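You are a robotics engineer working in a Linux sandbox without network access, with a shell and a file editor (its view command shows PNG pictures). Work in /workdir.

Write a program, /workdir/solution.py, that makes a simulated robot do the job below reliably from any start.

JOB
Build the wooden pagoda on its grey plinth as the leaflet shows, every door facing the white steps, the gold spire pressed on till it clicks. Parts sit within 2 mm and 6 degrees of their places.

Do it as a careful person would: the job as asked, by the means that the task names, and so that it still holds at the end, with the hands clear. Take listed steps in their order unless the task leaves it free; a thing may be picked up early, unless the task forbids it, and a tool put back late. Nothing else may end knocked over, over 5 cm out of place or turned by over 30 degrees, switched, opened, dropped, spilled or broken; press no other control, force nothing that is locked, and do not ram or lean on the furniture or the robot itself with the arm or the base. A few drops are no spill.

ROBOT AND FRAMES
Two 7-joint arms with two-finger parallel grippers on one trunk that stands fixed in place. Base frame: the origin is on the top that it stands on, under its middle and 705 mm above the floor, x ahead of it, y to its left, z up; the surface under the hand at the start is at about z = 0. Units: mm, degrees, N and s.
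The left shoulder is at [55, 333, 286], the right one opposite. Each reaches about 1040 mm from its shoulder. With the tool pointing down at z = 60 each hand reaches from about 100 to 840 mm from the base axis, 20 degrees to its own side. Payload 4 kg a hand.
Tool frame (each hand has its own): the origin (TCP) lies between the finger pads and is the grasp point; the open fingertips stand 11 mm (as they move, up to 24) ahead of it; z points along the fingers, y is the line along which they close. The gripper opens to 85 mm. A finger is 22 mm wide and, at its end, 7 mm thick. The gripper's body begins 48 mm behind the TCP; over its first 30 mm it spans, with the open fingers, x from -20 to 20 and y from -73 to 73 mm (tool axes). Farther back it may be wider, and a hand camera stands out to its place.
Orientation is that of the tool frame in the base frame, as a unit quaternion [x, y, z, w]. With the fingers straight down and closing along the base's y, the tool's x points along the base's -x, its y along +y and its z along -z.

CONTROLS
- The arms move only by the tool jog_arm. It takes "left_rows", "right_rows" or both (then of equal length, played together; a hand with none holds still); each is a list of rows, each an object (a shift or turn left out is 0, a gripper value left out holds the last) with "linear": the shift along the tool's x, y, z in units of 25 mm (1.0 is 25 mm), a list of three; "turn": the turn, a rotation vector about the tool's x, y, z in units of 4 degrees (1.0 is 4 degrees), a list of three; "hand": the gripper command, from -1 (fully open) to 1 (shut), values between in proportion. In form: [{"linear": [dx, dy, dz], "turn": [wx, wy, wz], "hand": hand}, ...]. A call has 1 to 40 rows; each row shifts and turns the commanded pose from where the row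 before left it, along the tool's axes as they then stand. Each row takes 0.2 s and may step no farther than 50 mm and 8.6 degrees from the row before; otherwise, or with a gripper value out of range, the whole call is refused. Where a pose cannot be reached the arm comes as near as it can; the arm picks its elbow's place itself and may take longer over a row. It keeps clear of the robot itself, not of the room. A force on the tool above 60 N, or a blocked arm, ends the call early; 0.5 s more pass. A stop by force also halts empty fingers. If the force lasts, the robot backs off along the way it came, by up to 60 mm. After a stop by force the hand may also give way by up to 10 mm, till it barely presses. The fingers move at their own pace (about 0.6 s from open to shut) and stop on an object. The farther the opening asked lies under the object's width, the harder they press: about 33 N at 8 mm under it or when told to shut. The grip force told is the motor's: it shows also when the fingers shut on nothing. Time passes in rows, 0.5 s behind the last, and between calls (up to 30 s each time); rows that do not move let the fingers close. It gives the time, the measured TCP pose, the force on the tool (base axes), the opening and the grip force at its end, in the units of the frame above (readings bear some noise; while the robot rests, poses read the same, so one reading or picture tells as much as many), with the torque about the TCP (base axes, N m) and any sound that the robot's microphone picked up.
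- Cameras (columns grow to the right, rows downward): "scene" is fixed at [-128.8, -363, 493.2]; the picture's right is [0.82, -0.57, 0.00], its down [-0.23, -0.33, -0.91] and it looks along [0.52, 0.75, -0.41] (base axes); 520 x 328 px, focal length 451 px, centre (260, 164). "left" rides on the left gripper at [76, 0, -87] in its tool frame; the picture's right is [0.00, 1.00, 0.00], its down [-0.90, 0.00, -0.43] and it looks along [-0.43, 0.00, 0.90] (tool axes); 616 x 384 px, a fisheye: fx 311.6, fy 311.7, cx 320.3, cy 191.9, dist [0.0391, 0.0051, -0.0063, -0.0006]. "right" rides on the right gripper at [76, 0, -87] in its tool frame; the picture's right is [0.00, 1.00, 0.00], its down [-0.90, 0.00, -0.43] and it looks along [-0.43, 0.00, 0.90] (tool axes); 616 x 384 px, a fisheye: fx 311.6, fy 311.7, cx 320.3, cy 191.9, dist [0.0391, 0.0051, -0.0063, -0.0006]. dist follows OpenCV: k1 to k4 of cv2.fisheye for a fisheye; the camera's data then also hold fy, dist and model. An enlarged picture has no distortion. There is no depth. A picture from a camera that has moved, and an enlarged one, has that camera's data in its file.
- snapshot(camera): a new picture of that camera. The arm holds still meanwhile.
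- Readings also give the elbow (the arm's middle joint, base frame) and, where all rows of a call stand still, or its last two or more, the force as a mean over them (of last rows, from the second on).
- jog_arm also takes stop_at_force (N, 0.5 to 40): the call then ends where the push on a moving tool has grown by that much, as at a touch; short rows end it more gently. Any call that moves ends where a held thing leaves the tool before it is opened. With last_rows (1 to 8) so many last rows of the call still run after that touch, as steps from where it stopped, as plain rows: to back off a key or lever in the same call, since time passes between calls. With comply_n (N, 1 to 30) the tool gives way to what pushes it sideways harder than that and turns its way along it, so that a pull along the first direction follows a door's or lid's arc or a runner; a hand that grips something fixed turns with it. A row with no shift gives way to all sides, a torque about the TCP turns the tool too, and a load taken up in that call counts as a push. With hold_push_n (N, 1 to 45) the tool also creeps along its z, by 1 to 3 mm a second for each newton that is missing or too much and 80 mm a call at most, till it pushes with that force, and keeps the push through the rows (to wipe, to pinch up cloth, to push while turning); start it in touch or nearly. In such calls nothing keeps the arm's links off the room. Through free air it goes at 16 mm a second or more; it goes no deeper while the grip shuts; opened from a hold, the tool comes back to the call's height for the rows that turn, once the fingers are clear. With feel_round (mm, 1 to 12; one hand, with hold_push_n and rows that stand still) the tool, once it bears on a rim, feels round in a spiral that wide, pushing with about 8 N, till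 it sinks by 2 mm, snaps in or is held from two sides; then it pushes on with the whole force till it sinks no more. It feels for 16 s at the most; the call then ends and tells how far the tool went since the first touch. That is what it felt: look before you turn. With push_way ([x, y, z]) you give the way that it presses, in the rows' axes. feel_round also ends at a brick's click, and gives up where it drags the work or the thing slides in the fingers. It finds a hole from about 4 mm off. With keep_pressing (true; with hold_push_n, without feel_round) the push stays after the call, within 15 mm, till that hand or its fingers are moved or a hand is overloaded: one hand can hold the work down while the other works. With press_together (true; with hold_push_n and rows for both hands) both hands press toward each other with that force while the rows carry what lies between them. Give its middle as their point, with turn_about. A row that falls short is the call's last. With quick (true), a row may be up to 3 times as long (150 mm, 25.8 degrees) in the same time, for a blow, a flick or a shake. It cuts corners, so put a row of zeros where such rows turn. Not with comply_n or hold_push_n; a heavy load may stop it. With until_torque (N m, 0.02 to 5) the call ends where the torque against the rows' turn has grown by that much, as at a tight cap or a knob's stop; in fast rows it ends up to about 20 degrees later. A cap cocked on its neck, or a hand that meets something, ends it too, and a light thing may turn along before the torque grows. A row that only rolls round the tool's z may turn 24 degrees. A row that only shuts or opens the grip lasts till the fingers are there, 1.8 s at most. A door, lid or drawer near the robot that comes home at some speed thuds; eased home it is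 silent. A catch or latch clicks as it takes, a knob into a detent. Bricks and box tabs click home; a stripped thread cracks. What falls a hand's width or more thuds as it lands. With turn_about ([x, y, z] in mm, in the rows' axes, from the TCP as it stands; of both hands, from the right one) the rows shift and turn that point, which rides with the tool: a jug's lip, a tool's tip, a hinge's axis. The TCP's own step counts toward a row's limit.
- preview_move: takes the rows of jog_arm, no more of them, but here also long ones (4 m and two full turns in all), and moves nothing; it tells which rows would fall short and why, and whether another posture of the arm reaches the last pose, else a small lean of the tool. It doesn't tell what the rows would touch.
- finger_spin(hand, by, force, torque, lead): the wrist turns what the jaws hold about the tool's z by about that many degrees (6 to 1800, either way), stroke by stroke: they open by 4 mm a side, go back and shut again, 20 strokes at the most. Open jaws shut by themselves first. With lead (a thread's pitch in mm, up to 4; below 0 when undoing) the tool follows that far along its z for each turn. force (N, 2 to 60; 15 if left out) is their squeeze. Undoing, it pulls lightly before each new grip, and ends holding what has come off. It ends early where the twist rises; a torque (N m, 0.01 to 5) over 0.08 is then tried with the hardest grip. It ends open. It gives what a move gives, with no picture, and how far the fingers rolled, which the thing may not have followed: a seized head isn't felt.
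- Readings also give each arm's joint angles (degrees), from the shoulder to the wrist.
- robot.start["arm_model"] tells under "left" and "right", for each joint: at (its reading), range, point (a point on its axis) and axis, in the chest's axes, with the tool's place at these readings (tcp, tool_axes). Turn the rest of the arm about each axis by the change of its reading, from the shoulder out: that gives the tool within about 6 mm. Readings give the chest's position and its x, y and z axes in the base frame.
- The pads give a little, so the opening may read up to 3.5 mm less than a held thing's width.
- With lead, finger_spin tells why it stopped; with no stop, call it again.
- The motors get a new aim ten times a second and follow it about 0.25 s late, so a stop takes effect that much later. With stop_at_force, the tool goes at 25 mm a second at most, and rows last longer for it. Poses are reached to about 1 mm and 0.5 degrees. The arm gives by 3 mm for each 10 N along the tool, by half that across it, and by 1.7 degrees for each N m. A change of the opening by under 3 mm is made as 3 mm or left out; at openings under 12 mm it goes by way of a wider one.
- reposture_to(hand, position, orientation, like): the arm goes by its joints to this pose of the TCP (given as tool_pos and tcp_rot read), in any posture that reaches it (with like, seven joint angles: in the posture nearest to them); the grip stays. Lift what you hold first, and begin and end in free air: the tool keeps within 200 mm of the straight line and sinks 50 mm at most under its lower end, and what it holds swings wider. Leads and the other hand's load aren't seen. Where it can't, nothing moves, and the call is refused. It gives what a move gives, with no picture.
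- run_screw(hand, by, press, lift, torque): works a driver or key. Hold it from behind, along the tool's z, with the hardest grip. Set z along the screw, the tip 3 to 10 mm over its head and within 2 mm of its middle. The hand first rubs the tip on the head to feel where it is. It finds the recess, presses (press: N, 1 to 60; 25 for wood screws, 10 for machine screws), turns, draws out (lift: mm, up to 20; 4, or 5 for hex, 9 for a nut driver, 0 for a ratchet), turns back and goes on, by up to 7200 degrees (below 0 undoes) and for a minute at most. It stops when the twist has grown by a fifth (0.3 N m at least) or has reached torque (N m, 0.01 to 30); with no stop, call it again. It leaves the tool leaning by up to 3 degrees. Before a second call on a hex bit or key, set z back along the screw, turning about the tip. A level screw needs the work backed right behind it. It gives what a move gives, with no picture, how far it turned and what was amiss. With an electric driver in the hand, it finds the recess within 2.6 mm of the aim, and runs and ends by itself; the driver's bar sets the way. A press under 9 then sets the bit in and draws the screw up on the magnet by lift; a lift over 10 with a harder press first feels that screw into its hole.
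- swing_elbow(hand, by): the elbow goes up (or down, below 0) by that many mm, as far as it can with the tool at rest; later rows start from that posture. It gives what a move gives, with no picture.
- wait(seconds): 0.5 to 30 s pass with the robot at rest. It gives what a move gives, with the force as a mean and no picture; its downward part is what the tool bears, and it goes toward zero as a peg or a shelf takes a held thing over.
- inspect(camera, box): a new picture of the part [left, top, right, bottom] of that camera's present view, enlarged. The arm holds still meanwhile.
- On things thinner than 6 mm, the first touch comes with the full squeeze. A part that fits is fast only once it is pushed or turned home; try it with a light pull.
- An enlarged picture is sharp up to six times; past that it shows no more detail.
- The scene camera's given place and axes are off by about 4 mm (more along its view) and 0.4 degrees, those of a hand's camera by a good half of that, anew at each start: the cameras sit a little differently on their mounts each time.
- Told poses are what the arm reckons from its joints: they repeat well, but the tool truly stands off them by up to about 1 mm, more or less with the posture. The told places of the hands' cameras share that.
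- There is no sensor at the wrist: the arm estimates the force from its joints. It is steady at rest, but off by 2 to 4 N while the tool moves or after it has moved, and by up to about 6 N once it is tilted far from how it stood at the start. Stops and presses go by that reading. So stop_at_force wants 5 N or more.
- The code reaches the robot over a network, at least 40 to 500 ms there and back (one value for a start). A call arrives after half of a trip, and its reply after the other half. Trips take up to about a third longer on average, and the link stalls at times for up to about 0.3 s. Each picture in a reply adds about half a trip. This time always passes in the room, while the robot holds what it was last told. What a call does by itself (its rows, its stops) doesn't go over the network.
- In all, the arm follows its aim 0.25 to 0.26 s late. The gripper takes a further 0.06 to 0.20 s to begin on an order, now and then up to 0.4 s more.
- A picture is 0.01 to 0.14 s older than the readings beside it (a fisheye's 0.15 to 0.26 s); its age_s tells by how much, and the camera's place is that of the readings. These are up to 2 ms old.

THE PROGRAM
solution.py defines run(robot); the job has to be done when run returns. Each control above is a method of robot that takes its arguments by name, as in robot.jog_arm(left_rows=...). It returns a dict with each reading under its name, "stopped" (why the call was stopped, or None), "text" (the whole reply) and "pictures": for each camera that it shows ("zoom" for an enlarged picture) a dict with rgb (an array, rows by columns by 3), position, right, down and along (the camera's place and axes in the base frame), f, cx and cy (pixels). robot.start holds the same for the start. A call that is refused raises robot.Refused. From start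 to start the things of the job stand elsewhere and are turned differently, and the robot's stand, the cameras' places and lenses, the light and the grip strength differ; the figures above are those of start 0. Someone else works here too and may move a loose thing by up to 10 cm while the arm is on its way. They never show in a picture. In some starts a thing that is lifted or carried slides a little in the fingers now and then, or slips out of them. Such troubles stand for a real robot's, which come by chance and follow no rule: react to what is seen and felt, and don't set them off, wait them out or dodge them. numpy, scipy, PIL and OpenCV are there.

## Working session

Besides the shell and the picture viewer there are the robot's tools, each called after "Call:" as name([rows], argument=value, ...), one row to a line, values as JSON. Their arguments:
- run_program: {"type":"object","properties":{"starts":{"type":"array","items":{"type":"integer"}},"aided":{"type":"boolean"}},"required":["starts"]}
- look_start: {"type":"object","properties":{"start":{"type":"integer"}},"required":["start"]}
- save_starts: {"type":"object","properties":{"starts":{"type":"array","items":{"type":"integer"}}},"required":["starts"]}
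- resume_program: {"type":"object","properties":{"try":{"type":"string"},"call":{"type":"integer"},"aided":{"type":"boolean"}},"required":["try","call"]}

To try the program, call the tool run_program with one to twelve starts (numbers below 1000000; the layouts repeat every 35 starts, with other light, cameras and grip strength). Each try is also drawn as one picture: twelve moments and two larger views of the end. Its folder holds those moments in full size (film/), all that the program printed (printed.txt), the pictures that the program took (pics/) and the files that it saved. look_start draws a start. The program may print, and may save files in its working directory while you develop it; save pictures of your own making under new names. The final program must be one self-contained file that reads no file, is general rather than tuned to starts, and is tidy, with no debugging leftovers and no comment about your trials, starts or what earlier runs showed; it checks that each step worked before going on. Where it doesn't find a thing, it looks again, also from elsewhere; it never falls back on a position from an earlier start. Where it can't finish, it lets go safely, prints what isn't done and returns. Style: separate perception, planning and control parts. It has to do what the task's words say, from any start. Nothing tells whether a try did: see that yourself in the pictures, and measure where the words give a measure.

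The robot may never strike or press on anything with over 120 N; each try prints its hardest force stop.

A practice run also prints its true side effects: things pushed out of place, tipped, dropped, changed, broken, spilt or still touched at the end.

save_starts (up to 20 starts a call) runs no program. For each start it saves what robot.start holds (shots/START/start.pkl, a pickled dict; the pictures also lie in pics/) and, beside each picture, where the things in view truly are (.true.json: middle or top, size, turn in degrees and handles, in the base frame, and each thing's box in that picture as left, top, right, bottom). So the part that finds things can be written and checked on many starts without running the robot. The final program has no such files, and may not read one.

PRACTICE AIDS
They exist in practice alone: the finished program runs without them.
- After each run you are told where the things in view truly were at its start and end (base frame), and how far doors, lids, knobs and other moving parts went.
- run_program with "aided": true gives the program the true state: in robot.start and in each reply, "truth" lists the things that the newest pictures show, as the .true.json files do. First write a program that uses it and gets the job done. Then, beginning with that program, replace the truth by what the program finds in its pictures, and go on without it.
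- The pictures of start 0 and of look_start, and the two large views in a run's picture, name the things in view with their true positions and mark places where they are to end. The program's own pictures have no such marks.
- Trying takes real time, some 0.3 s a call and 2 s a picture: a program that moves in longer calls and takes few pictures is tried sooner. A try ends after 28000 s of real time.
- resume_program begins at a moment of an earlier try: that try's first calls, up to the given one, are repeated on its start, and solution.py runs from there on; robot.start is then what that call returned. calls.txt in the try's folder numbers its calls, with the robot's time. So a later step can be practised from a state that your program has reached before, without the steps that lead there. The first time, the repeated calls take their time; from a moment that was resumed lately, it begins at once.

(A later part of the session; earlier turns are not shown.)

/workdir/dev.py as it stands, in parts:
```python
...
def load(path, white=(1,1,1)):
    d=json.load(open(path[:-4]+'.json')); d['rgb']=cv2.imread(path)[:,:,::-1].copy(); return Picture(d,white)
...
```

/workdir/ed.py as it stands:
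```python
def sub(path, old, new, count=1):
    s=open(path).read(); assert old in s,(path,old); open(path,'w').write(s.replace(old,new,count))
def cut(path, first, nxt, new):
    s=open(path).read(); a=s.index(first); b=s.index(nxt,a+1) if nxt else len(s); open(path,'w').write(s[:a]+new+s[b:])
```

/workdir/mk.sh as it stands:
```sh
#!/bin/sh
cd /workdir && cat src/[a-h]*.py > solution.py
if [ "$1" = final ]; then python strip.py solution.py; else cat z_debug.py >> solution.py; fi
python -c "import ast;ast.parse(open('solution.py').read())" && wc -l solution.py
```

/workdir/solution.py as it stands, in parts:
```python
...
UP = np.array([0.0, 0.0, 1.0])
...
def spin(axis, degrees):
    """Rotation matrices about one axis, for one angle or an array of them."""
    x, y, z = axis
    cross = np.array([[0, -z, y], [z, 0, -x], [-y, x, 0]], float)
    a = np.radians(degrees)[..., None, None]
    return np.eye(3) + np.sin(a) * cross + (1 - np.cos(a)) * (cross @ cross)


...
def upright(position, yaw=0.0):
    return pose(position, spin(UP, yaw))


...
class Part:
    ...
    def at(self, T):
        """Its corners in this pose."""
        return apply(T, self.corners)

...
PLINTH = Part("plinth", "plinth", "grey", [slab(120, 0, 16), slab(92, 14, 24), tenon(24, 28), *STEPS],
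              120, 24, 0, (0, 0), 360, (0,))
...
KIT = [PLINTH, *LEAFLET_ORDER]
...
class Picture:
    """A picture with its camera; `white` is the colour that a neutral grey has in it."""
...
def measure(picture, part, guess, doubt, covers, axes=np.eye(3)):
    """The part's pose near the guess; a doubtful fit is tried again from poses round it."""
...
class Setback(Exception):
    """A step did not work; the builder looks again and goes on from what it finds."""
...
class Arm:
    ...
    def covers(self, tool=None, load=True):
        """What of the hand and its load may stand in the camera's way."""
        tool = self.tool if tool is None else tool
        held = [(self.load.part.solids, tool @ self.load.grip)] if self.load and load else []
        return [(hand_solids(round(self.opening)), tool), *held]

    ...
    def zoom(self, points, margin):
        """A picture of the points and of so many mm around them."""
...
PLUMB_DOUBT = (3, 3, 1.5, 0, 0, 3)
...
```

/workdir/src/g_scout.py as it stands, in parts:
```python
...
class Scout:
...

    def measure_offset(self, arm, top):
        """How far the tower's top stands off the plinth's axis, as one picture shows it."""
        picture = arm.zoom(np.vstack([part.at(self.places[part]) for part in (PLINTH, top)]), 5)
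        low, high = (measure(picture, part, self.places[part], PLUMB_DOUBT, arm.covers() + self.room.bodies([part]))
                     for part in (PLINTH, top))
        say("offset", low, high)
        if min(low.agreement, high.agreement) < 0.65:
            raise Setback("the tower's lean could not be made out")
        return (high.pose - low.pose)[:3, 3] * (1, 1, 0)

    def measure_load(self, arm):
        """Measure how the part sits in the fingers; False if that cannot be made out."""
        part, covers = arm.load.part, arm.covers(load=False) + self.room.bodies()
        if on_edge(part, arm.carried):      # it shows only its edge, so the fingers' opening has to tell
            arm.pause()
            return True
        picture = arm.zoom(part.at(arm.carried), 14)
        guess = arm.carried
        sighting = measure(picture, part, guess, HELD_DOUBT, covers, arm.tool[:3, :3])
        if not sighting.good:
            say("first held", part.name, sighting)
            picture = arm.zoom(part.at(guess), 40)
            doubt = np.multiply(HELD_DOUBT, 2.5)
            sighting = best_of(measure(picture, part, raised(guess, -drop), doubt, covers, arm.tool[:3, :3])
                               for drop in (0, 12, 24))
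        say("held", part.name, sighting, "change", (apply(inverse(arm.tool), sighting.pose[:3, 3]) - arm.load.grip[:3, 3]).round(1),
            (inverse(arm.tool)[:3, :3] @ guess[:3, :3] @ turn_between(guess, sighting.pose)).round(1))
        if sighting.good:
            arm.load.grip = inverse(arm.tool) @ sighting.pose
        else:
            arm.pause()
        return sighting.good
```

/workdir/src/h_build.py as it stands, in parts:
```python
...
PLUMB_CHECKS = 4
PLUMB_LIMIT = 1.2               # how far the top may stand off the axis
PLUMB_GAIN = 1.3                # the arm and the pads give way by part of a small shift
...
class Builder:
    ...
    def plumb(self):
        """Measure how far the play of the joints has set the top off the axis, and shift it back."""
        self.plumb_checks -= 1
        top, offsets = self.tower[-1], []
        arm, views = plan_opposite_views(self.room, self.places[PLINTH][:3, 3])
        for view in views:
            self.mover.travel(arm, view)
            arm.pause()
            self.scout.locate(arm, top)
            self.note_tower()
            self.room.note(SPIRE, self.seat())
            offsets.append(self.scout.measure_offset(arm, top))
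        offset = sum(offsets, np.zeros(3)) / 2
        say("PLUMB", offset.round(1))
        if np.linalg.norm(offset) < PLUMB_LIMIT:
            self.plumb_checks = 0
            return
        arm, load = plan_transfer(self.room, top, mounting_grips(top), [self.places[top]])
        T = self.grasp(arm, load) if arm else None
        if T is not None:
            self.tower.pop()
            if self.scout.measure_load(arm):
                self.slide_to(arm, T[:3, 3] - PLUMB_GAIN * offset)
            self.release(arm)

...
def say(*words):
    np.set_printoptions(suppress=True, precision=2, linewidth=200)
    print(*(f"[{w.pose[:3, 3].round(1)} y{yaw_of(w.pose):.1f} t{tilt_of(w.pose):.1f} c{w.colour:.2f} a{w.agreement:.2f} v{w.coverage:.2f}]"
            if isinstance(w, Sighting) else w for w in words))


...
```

Call:
run_program(starts=[1033,1034,1035,1036,1037,1038,1039,1040,1041,1042,1043,1044])

```text
start 1033: the program ran to its end; ended at 483 s after 289 calls; force stops 0; side effects: none; picture: runs/034_start1033/film.png
truly, at the start (base frame, mm): pagoda plinth middle [274.0, 445.0, 17.0], turned -114.0 degrees; large pagoda storey middle [191.0, 655.0, 28.0], turned -3.0 degrees; large pagoda roof middle [258.0, 784.0, 24.0], turned -77.0 degrees; medium pagoda storey middle [181.0, 288.0, 28.0], turned -168.0 degrees; medium pagoda roof middle [283.0, 255.0, 24.0], turned -89.0 degrees; small pagoda storey middle [187.0, 204.0, 28.0], turned -100.0 degrees; small pagoda roof middle [292.0, 657.0, 24.0], turned -75.0 degrees; pagoda spire middle [166.0, 748.0, 26.0], turned -83.0 degrees; yellow stacking ring middle [450.0, 75.0, 61.0], turned -90.0 degrees; orange stacking ring middle [450.0, 75.0, 43.0], turned -90.0 degrees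; red stacking ring middle [450.0, 75.0, 25.0], turned -90.0 degrees; ring stacker middle [450.0, 75.0, 72.0], turned -90.0 degrees; shape sorter lid middle [413.0, -115.0, 89.0], turned to -0.0 degrees (shut 0.0, open 115.0); green stacking ring middle [315.0, 85.0, 9.0], turned -90.0 degrees; wooden play tray middle [234.0, 716.0, 7.0], turned -83.0 degrees; shape sorter box middle [415.0, -115.0, 43.0], turned -90.0 degrees
truly, at the end (base frame, mm): pagoda plinth middle [274.0, 446.0, 17.0], turned -114.0 degrees; large pagoda storey middle [279.0, 444.0, 46.0], turned -114.0 degrees; large pagoda roof middle [279.0, 444.0, 76.0], turned -114.0 degrees; medium pagoda storey middle [279.0, 444.0, 106.0], turned -114.0 degrees; medium pagoda roof middle [280.0, 444.0, 136.0], turned -24.0 degrees; small pagoda storey middle [280.0, 444.0, 166.0], turned -113.0 degrees; small pagoda roof middle [279.0, 444.0, 196.0], turned -23.0 degrees; pagoda spire middle [279.0, 444.0, 226.0], turned -131.0 degrees
truly, parts that move: shape sorter lid turns from 0 (shut) to 115 (open) degrees: -0 at the start, -0 to -0 on the way, -0 at the end; music box crank turns from 0 (shut) to 360 (open) degrees: -0 at the start, -0 to -0 on the way, -0 at the end; music box drum turns from 0 (shut) to 360 (open) degrees: -0 at the start, -0 to -0 on the way, -0 at the end
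Setback: the large roof slipped out of the fingers.
Setback: the medium storey slipped out of the fingers.
Setback: the small roof slipped out of the fingers.
The pagoda is built.

start 1034: the program ran to its end; ended at 390 s after 235 calls; force stops 0; side effects: none; picture: runs/034_start1034/film.png
truly, at the start (base frame, mm): pagoda plinth middle [250.0, -57.0, 17.0], turned 135.0 degrees; large pagoda storey middle [227.0, 203.0, 28.0], turned -18.0 degrees; large pagoda roof middle [325.0, 311.0, 24.0], turned -92.0 degrees; medium pagoda storey middle [244.0, -234.0, 28.0], turned -168.0 degrees; medium pagoda roof middle [346.0, -267.0, 24.0], turned -89.0 degrees; small pagoda storey middle [249.0, -318.0, 28.0], turned -100.0 degrees; small pagoda roof middle [325.0, 180.0, 24.0], turned -90.0 degrees; pagoda spire middle [226.0, 300.0, 26.0], turned -98.0 degrees; leaflet middle [583.0, -111.0, 133.0], turned -86.0 degrees; teal fish ball middle [478.0, 284.0, 52.0], turned -90.0 degrees; green and orange spiky ball middle [579.0, 269.0, 59.0], turned 11.0 degrees; pink and blue spiky ball middle [535.0, 369.0, 59.0], turned 13.0 degrees; wooden play tray middle [302.0, -270.0, 7.0], turned -86.0 degrees; clear scalloped dish middle [531.0, 308.0, 15.0], turned -90.0 degrees; wooden play tray middle [284.0, 251.0, 7.0], turned -98.0 degrees; grey plush raccoon middle [719.0, 226.0, 90.0]
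truly, at the end (base frame, mm): pagoda plinth middle [250.0, -57.0, 17.0], turned 135.0 degrees; large pagoda storey middle [248.0, -60.0, 46.0], turned 135.0 degrees; large pagoda roof middle [248.0, -60.0, 76.0], turned -45.0 degrees; medium pagoda storey middle [248.0, -60.0, 106.0], turned 135.0 degrees; medium pagoda roof middle [247.0, -60.0, 136.0], turned -45.0 degrees; small pagoda storey middle [247.0, -61.0, 166.0], turned 135.0 degrees; small pagoda roof middle [248.0, -61.0, 196.0], turned -135.0 degrees; pagoda spire middle [248.0, -61.0, 226.0], turned -139.0 degrees; curtain middle [532.0, 544.0, 681.0], its own corners [[800.0, 584.0, 9.0], [304.0, 438.0, 9.0], [340.0, 454.0, 1655.0], [793.0, 585.0, 1655.0]], 2% lying open
The pagoda is built.

start 1035: the program ran to its end; ended at 376 s after 214 calls; force stops 0; side effects: none; picture: runs/034_start1035/film.png
truly, at the start (base frame, mm): pagoda plinth middle [322.0, 366.0, 17.0], turned -92.0 degrees; large pagoda storey middle [245.0, 643.0, 28.0], turned -12.0 degrees; large pagoda roof middle [330.0, 761.0, 24.0], turned -86.0 degrees; medium pagoda storey middle [242.0, 224.0, 28.0], turned -171.0 degrees; medium pagoda roof middle [342.0, 185.0, 24.0], turned -92.0 degrees; small pagoda storey middle [243.0, 140.0, 28.0], turned -103.0 degrees; small pagoda roof middle [345.0, 631.0, 24.0], turned -84.0 degrees; pagoda spire middle [234.0, 739.0, 26.0], turned -92.0 degrees; yellow stacking ring middle [500.0, 25.0, 61.0], turned -90.0 degrees; orange stacking ring middle [500.0, 25.0, 43.0], turned -90.0 degrees; wooden play tray middle [297.0, 697.0, 7.0], turned -92.0 degrees; green stacking ring middle [365.0, 35.0, 9.0], turned -90.0 degrees; red stacking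 ring middle [500.0, 25.0, 25.0], turned -90.0 degrees; ring stacker middle [500.0, 25.0, 72.0], turned -90.0 degrees; blue stacking ring middle [285.0, -20.0, 9.0], turned -90.0 degrees; shape sorter lid middle [463.0, -165.0, 89.0], turned to -0.0 degrees (shut 0.0, open 115.0)
truly, at the end (base frame, mm): pagoda plinth middle [322.0, 366.0, 17.0], turned -92.0 degrees; large pagoda storey middle [327.0, 366.0, 46.0], turned -92.0 degrees; large pagoda roof middle [327.0, 366.0, 76.0], turned -92.0 degrees; medium pagoda storey middle [328.0, 367.0, 106.0], turned -92.0 degrees; medium pagoda roof middle [328.0, 366.0, 136.0], turned -92.0 degrees; small pagoda storey middle [328.0, 366.0, 166.0], turned -91.0 degrees; small pagoda roof middle [328.0, 366.0, 196.0], turned -91.0 degrees; pagoda spire middle [328.0, 366.0, 226.0], turned -148.0 degrees
truly, parts that move: shape sorter lid turns from 0 (shut) to 115 (open) degrees: -0 at the start, -0 to -0 on the way, -0 at the end
The pagoda is built.

start 1036: the program ran to its end; ended at 451 s after 246 calls; force stops 0; side effects: none; picture: runs/034_start1036/film.png
truly, at the start (base frame, mm): pagoda plinth middle [238.0, 427.0, 17.0], turned 60.0 degrees; large pagoda storey middle [240.0, 662.0, 28.0], turned -4.0 degrees; large pagoda roof middle [309.0, 790.0, 24.0], turned -78.0 degrees; medium pagoda storey middle [234.0, 265.0, 28.0], turned -169.0 degrees; medium pagoda roof middle [336.0, 230.0, 24.0], turned -90.0 degrees; small pagoda storey middle [238.0, 181.0, 28.0], turned -101.0 degrees; small pagoda roof middle [341.0, 663.0, 24.0], turned -76.0 degrees; pagoda spire middle [216.0, 755.0, 26.0], turned -84.0 degrees; yellow stacking ring middle [500.0, 75.0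, 61.0], turned -90.0 degrees; green stacking ring middle [365.0, 85.0, 9.0], turned -90.0 degrees; orange stacking ring middle [500.0, 75.0, 43.0], turned -90.0 degrees; shape sorter lid middle [463.0, -115.0, 89.0], turned to -0.0 degrees (shut 0.0, open 115.0); blue stacking ring middle [285.0, 30.0, 9.0], turned -90.0 degrees; red cube block middle [330.0, -40.0, 16.0], turned -90.0 degrees; red stacking ring middle [500.0, 75.0, 25.0], turned -90.0 degrees; ring stacker middle [500.0, 75.0, 72.0], turned -90.0 degrees
truly, at the end (base frame, mm): pagoda plinth middle [238.0, 427.0, 17.0], turned 60.0 degrees; large pagoda storey middle [234.0, 429.0, 46.0], turned 60.0 degrees; large pagoda roof middle [234.0, 429.0, 76.0], turned -30.0 degrees; medium pagoda storey middle [234.0, 429.0, 106.0], turned 60.0 degrees; medium pagoda roof middle [234.0, 429.0, 136.0], turned -120.0 degrees; small pagoda storey middle [234.0, 429.0, 166.0], turned 60.0 degrees; small pagoda roof middle [233.0, 429.0, 196.0], turned -30.0 degrees; pagoda spire middle [233.0, 429.0, 226.0], turned -112.0 degrees
truly, parts that move: shape sorter lid turns from 0 (shut) to 115 (open) degrees: -0 at the start, -0 to -0 on the way, -0 at the end; top grey drawer slides from 0 (shut) to 296 (open) mm: 0 at the start, 0 to 0 on the way, 0 at the end; music box crank turns from 0 (shut) to 360 (open) degrees: -0 at the start, -0 to -0 on the way, -0 at the end; music box drum turns from 0 (shut) to 360 (open) degrees: -0 at the start, -0 to -0 on the way, -0 at the end; small spray bottle trigger turns from 0 (shut) to 20 (open) degrees: -0 at the start, -0 to -0 on the way, -0 at the end; left birch drawer slides from 0 (shut) to 304 (open) mm: 0 at the start, 0 to 0 on the way, 0 at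 the end
The pagoda is built.

start 1037: the program ran to its end; ended at 421 s after 244 calls; force stops 0; side effects: none; picture: runs/034_start1037/film.png
truly, at the start (base frame, mm): pagoda plinth middle [295.0, 491.0, 17.0], turned -137.0 degrees; large pagoda storey middle [191.0, 683.0, 28.0], turned -5.0 degrees; large pagoda roof middle [263.0, 810.0, 24.0], turned -79.0 degrees; medium pagoda storey middle [192.0, 335.0, 28.0], turned -174.0 degrees; medium pagoda roof middle [290.0, 291.0, 24.0], turned -95.0 degrees; small pagoda storey middle [188.0, 251.0, 28.0], turned -106.0 degrees; small pagoda roof middle [292.0, 682.0, 24.0], turned -77.0 degrees; pagoda spire middle [169.0, 777.0, 26.0], turned -85.0 degrees; shape sorter lid middle [413.0, -65.0, 89.0], turned to -0.0 degrees (shut 0.0, open 115.0); yellow stacking ring middle [450.0, 125.0, 61.0], turned -90.0 degrees; shape sorter box middle [415.0, -65.0, 43.0], turned -90.0 degrees; orange stacking ring middle [450.0, 125.0, 43.0], turned -90.0 degrees; red cube block middle [280.0, 10.0, 16.0], turned -90.0 degrees; red stacking ring middle [450.0, 125.0, 25.0], turned -90.0 degrees; blue cylinder block middle [258.0, -43.0, 19.0], turned -73.0 degrees; ring stacker middle [450.0, 125.0, 72.0], turned -90.0 degrees
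truly, at the end (base frame, mm): pagoda plinth middle [296.0, 491.0, 17.0], turned -137.0 degrees; large pagoda storey middle [299.0, 488.0, 46.0], turned -137.0 degrees; large pagoda roof middle [299.0, 488.0, 76.0], turned -137.0 degrees; medium pagoda storey middle [299.0, 488.0, 106.0], turned -137.0 degrees; medium pagoda roof middle [299.0, 488.0, 136.0], turned -47.0 degrees; small pagoda storey middle [299.0, 488.0, 166.0], turned -136.0 degrees; small pagoda roof middle [299.0, 488.0, 196.0], turned -46.0 degrees; pagoda spire middle [299.0, 488.0, 226.0], turned -131.0 degrees
truly, parts that move: shape sorter lid turns from 0 (shut) to 115 (open) degrees: -0 at the start, -0 to -0 on the way, -0 at the end; music box crank turns from 0 (shut) to 360 (open) degrees: -0 at the start, -0 to -0 on the way, -0 at the end; music box drum turns from 0 (shut) to 360 (open) degrees: -0 at the start, -0 to -0 on the way, -0 at the end; small spray bottle trigger turns from 0 (shut) to 20 (open) degrees: -0 at the start, -0 to -0 on the way, -0 at the end; top grey drawer slides from 0 (shut) to 296 (open) mm: 0 at the start, 0 to 0 on the way, 0 at the end; middle grey drawer slides from 0 (shut) to 296 (open) mm: 0 at the start, 0 to 0 on the way, 0 at the end; left birch drawer slides from 0 (shut) to 304 (open) mm: 0 at the start, 0 to 0 on the way, 0 at the end
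The pagoda is built.

start 1038: the program ran to its end; ended at 444 s after 234 calls; force stops 0; side effects: none; picture: runs/034_start1038/film.png
truly, at the start (base frame, mm): pagoda plinth middle [301.0, -68.0, 17.0], turned -50.0 degrees; large pagoda storey middle [233.0, 163.0, 28.0], turned -12.0 degrees; large pagoda roof middle [320.0, 279.0, 24.0], turned -86.0 degrees; medium pagoda storey middle [251.0, -232.0, 28.0], turned -171.0 degrees; medium pagoda roof middle [352.0, -271.0, 24.0], turned -92.0 degrees; small pagoda storey middle [252.0, -316.0, 28.0], turned -103.0 degrees; small pagoda roof middle [332.0, 148.0, 24.0], turned -84.0 degrees; pagoda spire middle [223.0, 258.0, 26.0], turned -92.0 degrees; teal fish ball middle [478.0, 284.0, 52.0], turned -90.0 degrees; green and orange spiky ball middle [579.0, 269.0, 59.0], turned 11.0 degrees; pink and blue spiky ball middle [535.0, 369.0, 59.0], turned 13.0 degrees; leaflet middle [589.0, -90.0, 133.0], turned -89.0 degrees; wooden play tray middle [285.0, 215.0, 7.0], turned -92.0 degrees; clear scalloped dish middle [531.0, 308.0, 15.0], turned -90.0 degrees; wooden play tray middle [308.0, -271.0, 7.0], turned -89.0 degrees; grey plush raccoon middle [719.0, 226.0, 90.0]
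truly, at the end (base frame, mm): pagoda plinth middle [301.0, -68.0, 17.0], turned -50.0 degrees; large pagoda storey middle [304.0, -65.0, 46.0], turned -50.0 degrees; large pagoda roof middle [305.0, -65.0, 76.0], turned -140.0 degrees; medium pagoda storey middle [305.0, -65.0, 106.0], turned -49.0 degrees; medium pagoda roof middle [305.0, -64.0, 136.0], turned -49.0 degrees; small pagoda storey middle [305.0, -65.0, 166.0], turned -48.0 degrees; small pagoda roof middle [305.0, -65.0, 196.0], turned -138.0 degrees; pagoda spire middle [305.0, -65.0, 226.0], turned -128.0 degrees; curtain middle [532.0, 544.0, 681.0], its own corners [[800.0, 584.0, 9.0], [304.0, 438.0, 9.0], [340.0, 454.0, 1655.0], [793.0, 585.0, 1655.0]], 2% lying open
The pagoda is built.

start 1039: the program ran to its end; ended at 384 s after 218 calls; force stops 0; side effects: none; picture: runs/034_start1039/film.png
truly, at the start (base frame, mm): pagoda plinth middle [265.0, 252.0, 17.0], turned -24.0 degrees; large pagoda storey middle [190.0, 496.0, 28.0], turned -27.0 degrees; large pagoda roof middle [304.0, 586.0, 24.0], turned -101.0 degrees; medium pagoda storey middle [233.0, 68.0, 28.0], turned -158.0 degrees; medium pagoda roof middle [340.0, 53.0, 24.0], turned -79.0 degrees; small pagoda storey middle [253.0, -14.0, 28.0], turned -90.0 degrees; small pagoda roof middle [282.0, 456.0, 24.0], turned -99.0 degrees; pagoda spire middle [205.0, 591.0, 26.0], turned -107.0 degrees; teal fish ball middle [478.0, 584.0, 52.0], turned -90.0 degrees; green and orange spiky ball middle [579.0, 569.0, 59.0], turned 11.0 degrees; pink and blue spiky ball middle [536.0, 669.0, 59.0], turned 13.0 degrees; clear scalloped dish middle [531.0, 608.0, 15.0], turned -90.0 degrees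; yellow stacking ring middle [500.0, -125.0, 61.0], turned -90.0 degrees; wooden play tray middle [297.0, 42.0, 7.0], turned -76.0 degrees; orange stacking ring middle [500.0, -125.0, 43.0], turned -90.0 degrees; green stacking ring middle [365.0, -115.0, 9.0], turned -90.0 degrees
truly, at the end (base frame, mm): pagoda plinth middle [265.0, 252.0, 17.0], turned -23.0 degrees; large pagoda storey middle [267.0, 256.0, 46.0], turned -24.0 degrees; large pagoda roof middle [267.0, 256.0, 76.0], turned -114.0 degrees; medium pagoda storey middle [267.0, 255.0, 106.0], turned -24.0 degrees; medium pagoda roof middle [268.0, 255.0, 136.0], turned -24.0 degrees; small pagoda storey middle [268.0, 255.0, 166.0], turned -24.0 degrees; small pagoda roof middle [268.0, 256.0, 196.0], turned -113.0 degrees; pagoda spire middle [268.0, 256.0, 226.0], turned 165.0 degrees
truly, parts that move: shape sorter lid turns from 0 (shut) to 115 (open) degrees: -0 at the start, -0 to -0 on the way, -0 at the end; top grey drawer slides from 0 (shut) to 296 (open) mm: 0 at the start, 0 to 0 on the way, 0 at the end; middle grey drawer slides from 0 (shut) to 296 (open) mm: 0 at the start, 0 to 0 on the way, 0 at the end; left birch drawer slides from 0 (shut) to 304 (open) mm: 0 at the start, 0 to 0 on the way, 0 at the end
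The pagoda is built.

start 1040: the program ran to its end; ended at 556 s after 304 calls; force stops 0; side effects: none; picture: runs/034_start1040/film.png
truly, at the start (base frame, mm): pagoda plinth middle [342.0, -36.0, 17.0], turned 136.0 degrees; large pagoda storey middle [246.0, 148.0, 28.0], turned -9.0 degrees; large pagoda roof middle [326.0, 269.0, 24.0], turned -83.0 degrees; medium pagoda storey middle [265.0, -200.0, 28.0], turned -176.0 degrees; medium pagoda roof middle [362.0, -247.0, 24.0], turned -97.0 degrees; small pagoda storey middle [260.0, -284.0, 28.0], turned -108.0 degrees; small pagoda roof middle [346.0, 139.0, 24.0], turned -81.0 degrees; pagoda spire middle [231.0, 243.0, 26.0], turned -89.0 degrees; teal fish ball middle [478.0, 284.0, 52.0], turned -90.0 degrees; leaflet middle [596.0, -119.0, 133.0], turned -91.0 degrees; green and orange spiky ball middle [579.0, 269.0, 59.0], turned 11.0 degrees; wooden play tray middle [295.0, 203.0, 7.0], turned -89.0 degrees; pink and blue spiky ball middle [535.0, 369.0, 59.0], turned 13.0 degrees; clear scalloped dish middle [531.0, 308.0, 15.0], turned -90.0 degrees; wooden play tray middle [318.0, -244.0, 7.0], turned -94.0 degrees; grey plush raccoon middle [719.0, 226.0, 90.0]
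truly, at the end (base frame, mm): pagoda plinth middle [341.0, -35.0, 17.0], turned 136.0 degrees; large pagoda storey middle [338.0, -38.0, 46.0], turned 136.0 degrees; large pagoda roof middle [338.0, -38.0, 76.0], turned -134.0 degrees; medium pagoda storey middle [338.0, -38.0, 106.0], turned 136.0 degrees; medium pagoda roof middle [338.0, -38.0, 136.0], turned -44.0 degrees; small pagoda storey middle [338.0, -38.0, 166.0], turned 136.0 degrees; small pagoda roof middle [338.0, -39.0, 196.0], turned -134.0 degrees; pagoda spire middle [338.0, -39.0, 226.0], turned -125.0 degrees; curtain middle [532.0, 544.0, 681.0], its own corners [[800.0, 584.0, 9.0], [304.0, 438.0, 9.0], [340.0, 454.0, 1655.0], [793.0, 585.0, 1655.0]], 2% lying open
Setback: the small roof slipped out of the fingers.
Setback: the small roof slipped out of the fingers.
The pagoda is built.

start 1041: the program ran to its end; ended at 412 s after 231 calls; force stops 0; side effects: none; picture: runs/034_start1041/film.png
truly, at the start (base frame, mm): pagoda plinth middle [334.0, -64.0, 17.0], turned 148.0 degrees; large pagoda storey middle [196.0, 204.0, 28.0], turned -23.0 degrees; large pagoda roof middle [303.0, 302.0, 24.0], turned -97.0 degrees; medium pagoda storey middle [257.0, -212.0, 28.0], turned -173.0 degrees; medium pagoda roof middle [356.0, -254.0, 24.0], turned -94.0 degrees; small pagoda storey middle [256.0, -296.0, 28.0], turned -105.0 degrees; small pagoda roof middle [291.0, 172.0, 24.0], turned -95.0 degrees; pagoda spire middle [204.0, 300.0, 26.0], turned -103.0 degrees; teal fish ball middle [478.0, 284.0, 52.0], turned -90.0 degrees; green and orange spiky ball middle [579.0, 269.0, 59.0], turned 11.0 degrees; pink and blue spiky ball middle [535.0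, 369.0, 59.0], turned 13.0 degrees; clear scalloped dish middle [531.0, 308.0, 15.0], turned -90.0 degrees; leaflet middle [582.0, -120.0, 133.0], turned -88.0 degrees; grey plush raccoon middle [719.0, 226.0, 90.0]; red plush dog middle [717.0, 406.0, 103.0]; yellow stacking ring middle [500.0, -425.0, 61.0], turned -90.0 degrees
truly, at the end (base frame, mm): pagoda plinth middle [332.0, -62.0, 17.0], turned 147.0 degrees; large pagoda storey middle [330.0, -66.0, 46.0], turned 147.0 degrees; large pagoda roof middle [330.0, -66.0, 76.0], turned -122.0 degrees; medium pagoda storey middle [330.0, -66.0, 106.0], turned 148.0 degrees; medium pagoda roof middle [330.0, -66.0, 136.0], turned -33.0 degrees; small pagoda storey middle [330.0, -66.0, 166.0], turned 147.0 degrees; small pagoda roof middle [330.0, -66.0, 196.0], turned -123.0 degrees; pagoda spire middle [330.0, -66.0, 226.0], turned -133.0 degrees; curtain middle [532.0, 544.0, 681.0], its own corners [[800.0, 584.0, 9.0], [304.0, 438.0, 9.0], [340.0, 454.0, 1655.0], [793.0, 585.0, 1655.0]], 2% lying open
The pagoda is built.

start 1042: the program ran to its end; ended at 456 s after 238 calls; force stops 0; side effects: none; picture: runs/034_start1042/film.png
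truly, at the start (base frame, mm): pagoda plinth middle [278.0, -56.0, 17.0], turned 147.0 degrees; large pagoda storey middle [242.0, 189.0, 28.0], turned -2.0 degrees; large pagoda roof middle [306.0, 319.0, 24.0], turned -76.0 degrees; medium pagoda storey middle [245.0, -229.0, 28.0], turned -163.0 degrees; medium pagoda roof middle [350.0, -254.0, 24.0], turned -84.0 degrees; small pagoda storey middle [258.0, -312.0, 28.0], turned -95.0 degrees; small pagoda roof middle [342.0, 193.0, 24.0], turned -74.0 degrees; pagoda spire middle [215.0, 281.0, 26.0], turned -82.0 degrees; teal fish ball middle [478.0, 284.0, 52.0], turned -90.0 degrees; pink and blue spiky ball middle [535.0, 369.0, 59.0], turned 13.0 degrees; green and orange spiky ball middle [579.0, 269.0, 59.0], turned 11.0 degrees; leaflet middle [590.0, -84.0, 133.0], turned -89.0 degrees; clear scalloped dish middle [531.0, 308.0, 15.0], turned -90.0 degrees; red plush dog middle [717.0, 406.0, 103.0]; grey plush raccoon middle [719.0, 226.0, 90.0]; wooden play tray middle [306.0, -260.0, 7.0], turned -81.0 degrees
truly, at the end (base frame, mm): pagoda plinth middle [277.0, -56.0, 17.0], turned 147.0 degrees; large pagoda storey middle [275.0, -59.0, 46.0], turned 147.0 degrees; large pagoda roof middle [276.0, -59.0, 76.0], turned -123.0 degrees; medium pagoda storey middle [276.0, -59.0, 106.0], turned 147.0 degrees; medium pagoda roof middle [276.0, -59.0, 136.0], turned -33.0 degrees; small pagoda storey middle [276.0, -59.0, 166.0], turned 147.0 degrees; small pagoda roof middle [276.0, -59.0, 196.0], turned -123.0 degrees; pagoda spire middle [276.0, -59.0, 226.0], turned -92.0 degrees; curtain middle [532.0, 544.0, 681.0], its own corners [[800.0, 584.0, 9.0], [304.0, 438.0, 9.0], [340.0,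 454.0, 1655.0], [793.0, 585.0, 1655.0]], 2% lying open
The pagoda is built.

start 1043: the program ran to its end; ended at 369 s after 219 calls; force stops 0; side effects: none; picture: runs/034_start1043/film.png
truly, at the start (base frame, mm): pagoda plinth middle [261.0, 364.0, 17.0], turned 111.0 degrees; large pagoda storey middle [238.0, 598.0, 28.0], turned -3.0 degrees; large pagoda roof middle [306.0, 727.0, 24.0], turned -77.0 degrees; medium pagoda storey middle [252.0, 219.0, 28.0], turned -174.0 degrees; medium pagoda roof middle [351.0, 176.0, 24.0], turned -95.0 degrees; small pagoda storey middle [250.0, 135.0, 28.0], turned -106.0 degrees; small pagoda roof middle [338.0, 600.0, 24.0], turned -75.0 degrees; pagoda spire middle [213.0, 691.0, 26.0], turned -83.0 degrees; yellow stacking ring middle [500.0, 25.0, 61.0], turned -90.0 degrees; wooden play tray middle [281.0, 659.0, 7.0], turned -83.0 degrees; orange stacking ring middle [500.0, 25.0, 43.0], turned -90.0 degrees; green stacking ring middle [365.0, 35.0, 9.0], turned -90.0 degrees; red stacking ring middle [500.0, 25.0, 25.0], turned -90.0 degrees; ring stacker middle [500.0, 25.0, 72.0], turned -90.0 degrees; blue stacking ring middle [285.0, -20.0, 9.0], turned -90.0 degrees; shape sorter lid middle [463.0, -165.0, 89.0], turned to -0.0 degrees (shut 0.0, open 115.0)
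truly, at the end (base frame, mm): pagoda plinth middle [260.0, 364.0, 17.0], turned 112.0 degrees; large pagoda storey middle [256.0, 362.0, 46.0], turned 112.0 degrees; large pagoda roof middle [256.0, 363.0, 76.0], turned -68.0 degrees; medium pagoda storey middle [256.0, 363.0, 106.0], turned 112.0 degrees; medium pagoda roof middle [256.0, 363.0, 136.0], turned -68.0 degrees; small pagoda storey middle [256.0, 363.0, 166.0], turned 112.0 degrees; small pagoda roof middle [256.0, 363.0, 196.0], turned -68.0 degrees; pagoda spire middle [256.0, 363.0, 226.0], turned -125.0 degrees
truly, parts that move: shape sorter lid turns from 0 (shut) to 115 (open) degrees: -0 at the start, -0 to -0 on the way, -0 at the end
The pagoda is built.

start 1044: the program ran to its end; ended at 529 s after 260 calls; force stops 0; side effects: none; picture: runs/034_start1044/film.png
truly, at the start (base frame, mm): pagoda plinth middle [215.0, 335.0, 17.0], turned 170.0 degrees; large pagoda storey middle [189.0, 557.0, 28.0], turned -3.0 degrees; large pagoda roof middle [256.0, 686.0, 24.0], turned -77.0 degrees; medium pagoda storey middle [187.0, 165.0, 28.0], turned -172.0 degrees; medium pagoda roof middle [287.0, 125.0, 24.0], turned -93.0 degrees; small pagoda storey middle [187.0, 81.0, 28.0], turned -104.0 degrees; small pagoda roof middle [289.0, 559.0, 24.0], turned -75.0 degrees; pagoda spire middle [164.0, 650.0, 26.0], turned -83.0 degrees; yellow stacking ring middle [450.0, -25.0, 61.0], turned -90.0 degrees; orange stacking ring middle [450.0, -25.0, 43.0], turned -90.0 degrees; red stacking ring middle [450.0, -25.0, 25.0], turned -90.0 degrees; ring stacker middle [450.0, -25.0, 72.0], turned -90.0 degrees; green stacking ring middle [315.0, -15.0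, 9.0], turned -90.0 degrees; wooden play tray middle [232.0, 617.0, 7.0], turned -83.0 degrees; shape sorter lid middle [413.0, -215.0, 89.0], turned to -0.0 degrees (shut 0.0, open 115.0); wooden play tray middle [243.0, 125.0, 7.0], turned -90.0 degrees
truly, at the end (base frame, mm): pagoda plinth middle [215.0, 335.0, 17.0], turned 170.0 degrees; large pagoda storey middle [215.0, 330.0, 46.0], turned 170.0 degrees; large pagoda roof middle [215.0, 331.0, 76.0], turned -100.0 degrees; medium pagoda storey middle [215.0, 331.0, 106.0], turned 170.0 degrees; medium pagoda roof middle [215.0, 331.0, 136.0], turned -100.0 degrees; small pagoda storey middle [215.0, 331.0, 166.0], turned 170.0 degrees; small pagoda roof middle [215.0, 331.0, 196.0], turned -100.0 degrees; pagoda spire middle [215.0, 331.0, 226.0], turned -154.0 degrees
truly, parts that move: shape sorter lid turns from 0 (shut) to 115 (open) degrees: -0 at the start, -0 to -0 on the way, -0 at the end; top grey drawer slides from 0 (shut) to 296 (open) mm: 0 at the start, 0 to 0 on the way, 0 at the end; middle grey drawer slides from 0 (shut) to 296 (open) mm: 0 at the start, 0 to 0 on the way, 0 at the end; left birch drawer slides from 0 (shut) to 304 (open) mm: 0 at the start, 0 to 0 on the way, 0 at the end
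The pagoda is built.
```

```bash
cd /workdir; ls runs/034_start1033/pics | tail -6; cat > t18.py <<'E'
import sys, json, glob, numpy as np
from PIL import Image
from solution import *
np.set_printoptions(suppress=True, precision=1)
def check(d, x, y, yaw):
    files = sorted(glob.glob(d + "/pics/*zoom*.png"))
    foot = np.array([x, y, 0]) + spin(UP, yaw) @ (0, 4.5, 0)
    places = [upright(foot + UP * sum(p.seat for p in KIT[:k]), yaw) for k in range(len(KIT))]
    out = []
    for f in files[-3], files[-1]:
        data = json.load(open(f[:-4] + ".json")); data["rgb"] = np.array(Image.open(f).convert("RGB"))
        pic = Picture(data)
        bodies = lambda part: [(p.solids + p.extras, T) for p, T in zip(KIT, places) if p is not part]
        s = [measure(pic, KIT[k], places[k], PLUMB_DOUBT, bodies(KIT[k])) for k in (0, 2, 4, 6)]
        out.append([(one.pose - s[0].pose)[:2, 3] for one in s[1:]])
        agree = min(one.agreement for one in s)
    m = np.mean(out, 0)
    print(d, "large/medium/small roof off axis:", np.linalg.norm(m, axis=1), m.ravel(), round(agree, 2))
for line in sys.stdin:
    d, *v = line.split(); check("runs/" + d, *map(float, v))
E
python t18.py <<'E'
034_start1033 274 446 -114
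034_start1034 250 -57 135
034_start1035 322 366 -92
034_start1036 238 427 60
034_start1037 296 491 -137
034_start1038 301 -68 -50
034_start1039 265 252 -23
034_start1040 341 -35 136
034_start1041 332 -62 147
034_start1042 277 -56 147
034_start1043 260 364 112
034_start1044 215 335 170
E
```

```text
325_zoom.json
325_zoom.png
328_zoom.json
328_zoom.png
329_zoom.json
329_zoom.png
runs/034_start1033 large/medium/small roof off axis: [0.6 1.1 0.3] [ 0.6 -0.1  1.1 -0.   0.3 -0. ] 0.96
runs/034_start1034 large/medium/small roof off axis: [0.9 0.5 1.2] [ 0.9 -0.2  0.2 -0.5  0.5 -1.1] 0.89
runs/034_start1035 large/medium/small roof off axis: [0.7 1.3 0.7] [0.5 0.4 1.  0.9 0.6 0.3] 0.96
runs/034_start1036 large/medium/small roof off axis: [0.1 0.8 0.6] [ 0.  -0.1 -0.1 -0.8 -0.6 -0.1] 0.9
runs/034_start1037 large/medium/small roof off axis: [1.  0.6 0.5] [ 1.  -0.3  0.5 -0.3  0.5 -0.2] 0.91
runs/034_start1038 large/medium/small roof off axis: [1.1 0.9 1. ] [ 1.1  0.1  0.7  0.6  1.  -0.1] 0.91
runs/034_start1039 large/medium/small roof off axis: [0.6 1.6 1.1] [ 0.  -0.6  0.4 -1.6  0.6 -0.9] 0.98
runs/034_start1040 large/medium/small roof off axis: [0.7 0.7 0.6] [ 0.3  0.7  0.2  0.7  0.6 -0.2] 0.9
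runs/034_start1041 large/medium/small roof off axis: [0.5 0.7 0.5] [ 0.5 -0.2  0.5 -0.5 -0.1 -0.5] 0.94
runs/034_start1042 large/medium/small roof off axis: [0.8 1.  1.2] [0.8 0.2 0.8 0.7 1.2 0.2] 0.93
runs/034_start1043 large/medium/small roof off axis: [0.4 0.5 0.2] [0.3 0.3 0.1 0.5 0.1 0.2] 0.93
runs/034_start1044 large/medium/small roof off axis: [0.7 1.2 0.9] [0.6 0.4 1.  0.7 0.8 0.5] 0.98
```

View /workdir/runs/034_start1033/film.png

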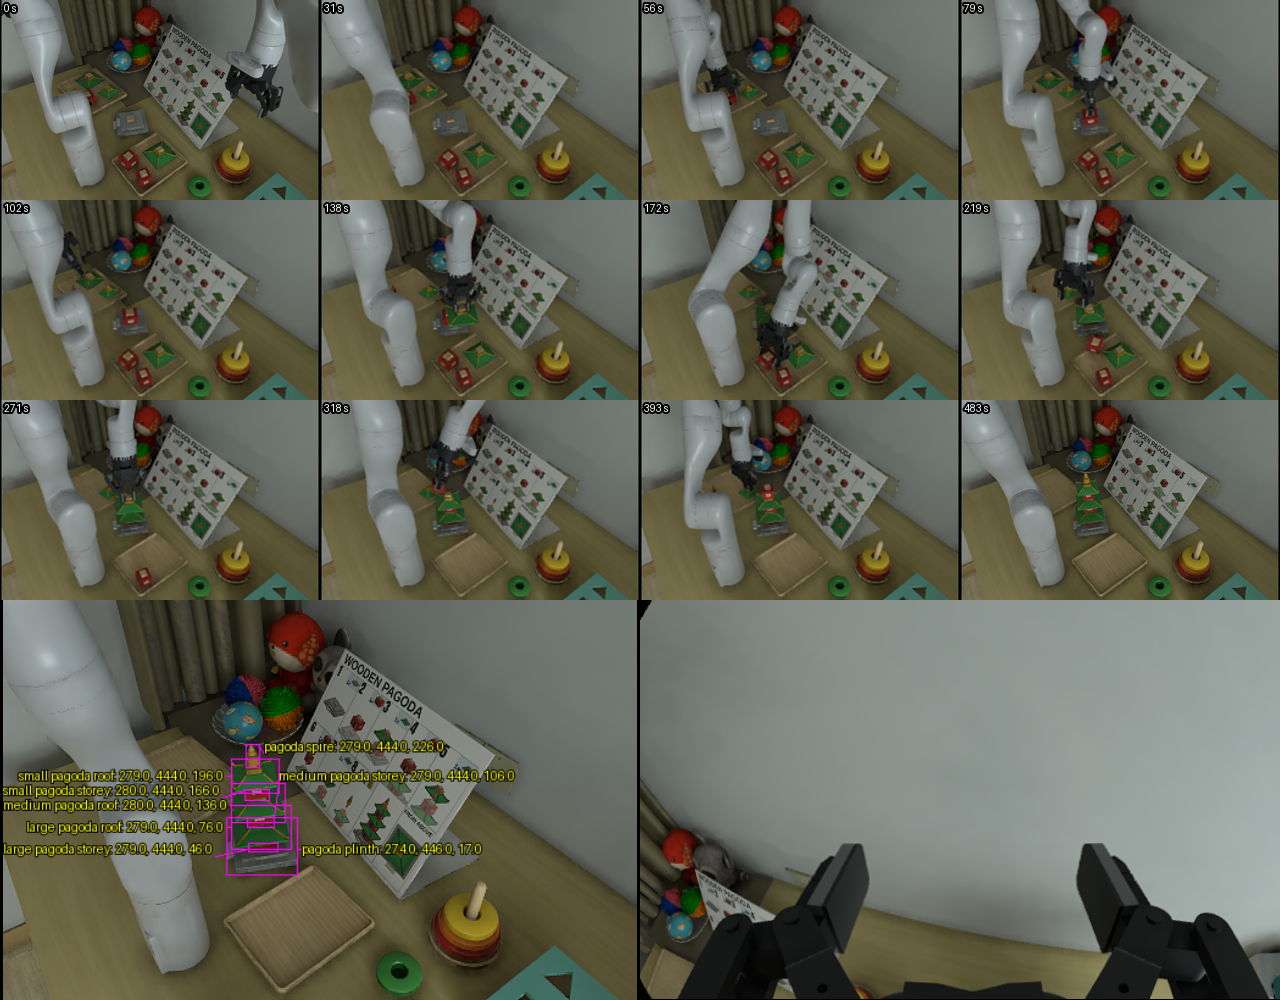

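```bash
cd /workdir; cp solution.py final_034.py; python - <<'E'
from ed import sub, cut
p='src/g_scout.py'
cut(p,'    def measure_offset(self, arm, top):','    def measure_load(self, arm):','''    def measure_offset(self, arm, parts):
        """How far these parts of the tower stand off the plinth's axis on average, as one picture shows it."""
        picture = arm.zoom(np.vstack([part.at(self.places[part]) for part in (PLINTH, *parts)]), 5)
        low, *high = (measure(picture, part, self.places[part], PLUMB_DOUBT, arm.covers() + self.room.bodies([part]))
                      for part in (PLINTH, *parts))
        say("offset", low, *high)
        if min(sighting.agreement for sighting in (low, *high)) < 0.65:
            raise Setback("the tower's lean could not be made out")
        return np.mean([(sighting.pose - low.pose)[:3, 3] for sighting in high], 0) * (1, 1, 0)

''')
p='src/h_build.py'
sub(p,'''PLUMB_LIMIT = 1.2               # how far the top may stand off the axis''','''PLUMB_LIMIT = 1.0               # how far the upper roofs may stand off the axis''')
sub(p,'''        """Measure how far the play of the joints has set the top off the axis, and shift it back."""
        self.plumb_checks -= 1
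        top, offsets = self.tower[-1], []
''','''        """Measure how far the play of the joints has set the upper roofs off the axis, and shift them back."""
        self.plumb_checks -= 1
        top, offsets = self.tower[-1], []
        roofs = [part for part in self.tower if part.kind == "roof"]
''')
sub(p,'''self.scout.measure_offset(arm, top))''','''self.scout.measure_offset(arm, roofs[-2:]))''')
E
./mk.sh final; awk 'length>120' solution.py; diff final_034.py solution.py
```

```text
1934 solution.py
1580,1585c1580,1585
<     def measure_offset(self, arm, top):
<         """How far the tower's top stands off the plinth's axis, as one picture shows it."""
<         picture = arm.zoom(np.vstack([part.at(self.places[part]) for part in (PLINTH, top)]), 5)
<         low, high = (measure(picture, part, self.places[part], PLUMB_DOUBT, arm.covers() + self.room.bodies([part]))
<                      for part in (PLINTH, top))
<         if min(low.agreement, high.agreement) < 0.65:
---
>     def measure_offset(self, arm, parts):
>         """How far these parts of the tower stand off the plinth's axis on average, as one picture shows it."""
>         picture = arm.zoom(np.vstack([part.at(self.places[part]) for part in (PLINTH, *parts)]), 5)
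>         low, *high = (measure(picture, part, self.places[part], PLUMB_DOUBT, arm.covers() + self.room.bodies([part]))
>                       for part in (PLINTH, *parts))
>         if min(sighting.agreement for sighting in (low, *high)) < 0.65:
1587c1587
<         return (high.pose - low.pose)[:3, 3] * (1, 1, 0)
---
>         return np.mean([(sighting.pose - low.pose)[:3, 3] for sighting in high], 0) * (1, 1, 0)
1612c1612
< PLUMB_LIMIT = 1.2               # how far the top may stand off the axis
---
> PLUMB_LIMIT = 1.0               # how far the upper roofs may stand off the axis
1832c1832
<         """Measure how far the play of the joints has set the top off the axis, and shift it back."""
---
>         """Measure how far the play of the joints has set the upper roofs off the axis, and shift them back."""
1834a1835
>         roofs = [part for part in self.tower if part.kind == "roof"]
1842c1843
<             offsets.append(self.scout.measure_offset(arm, top))
---
>             offsets.append(self.scout.measure_offset(arm, roofs[-2:]))
```

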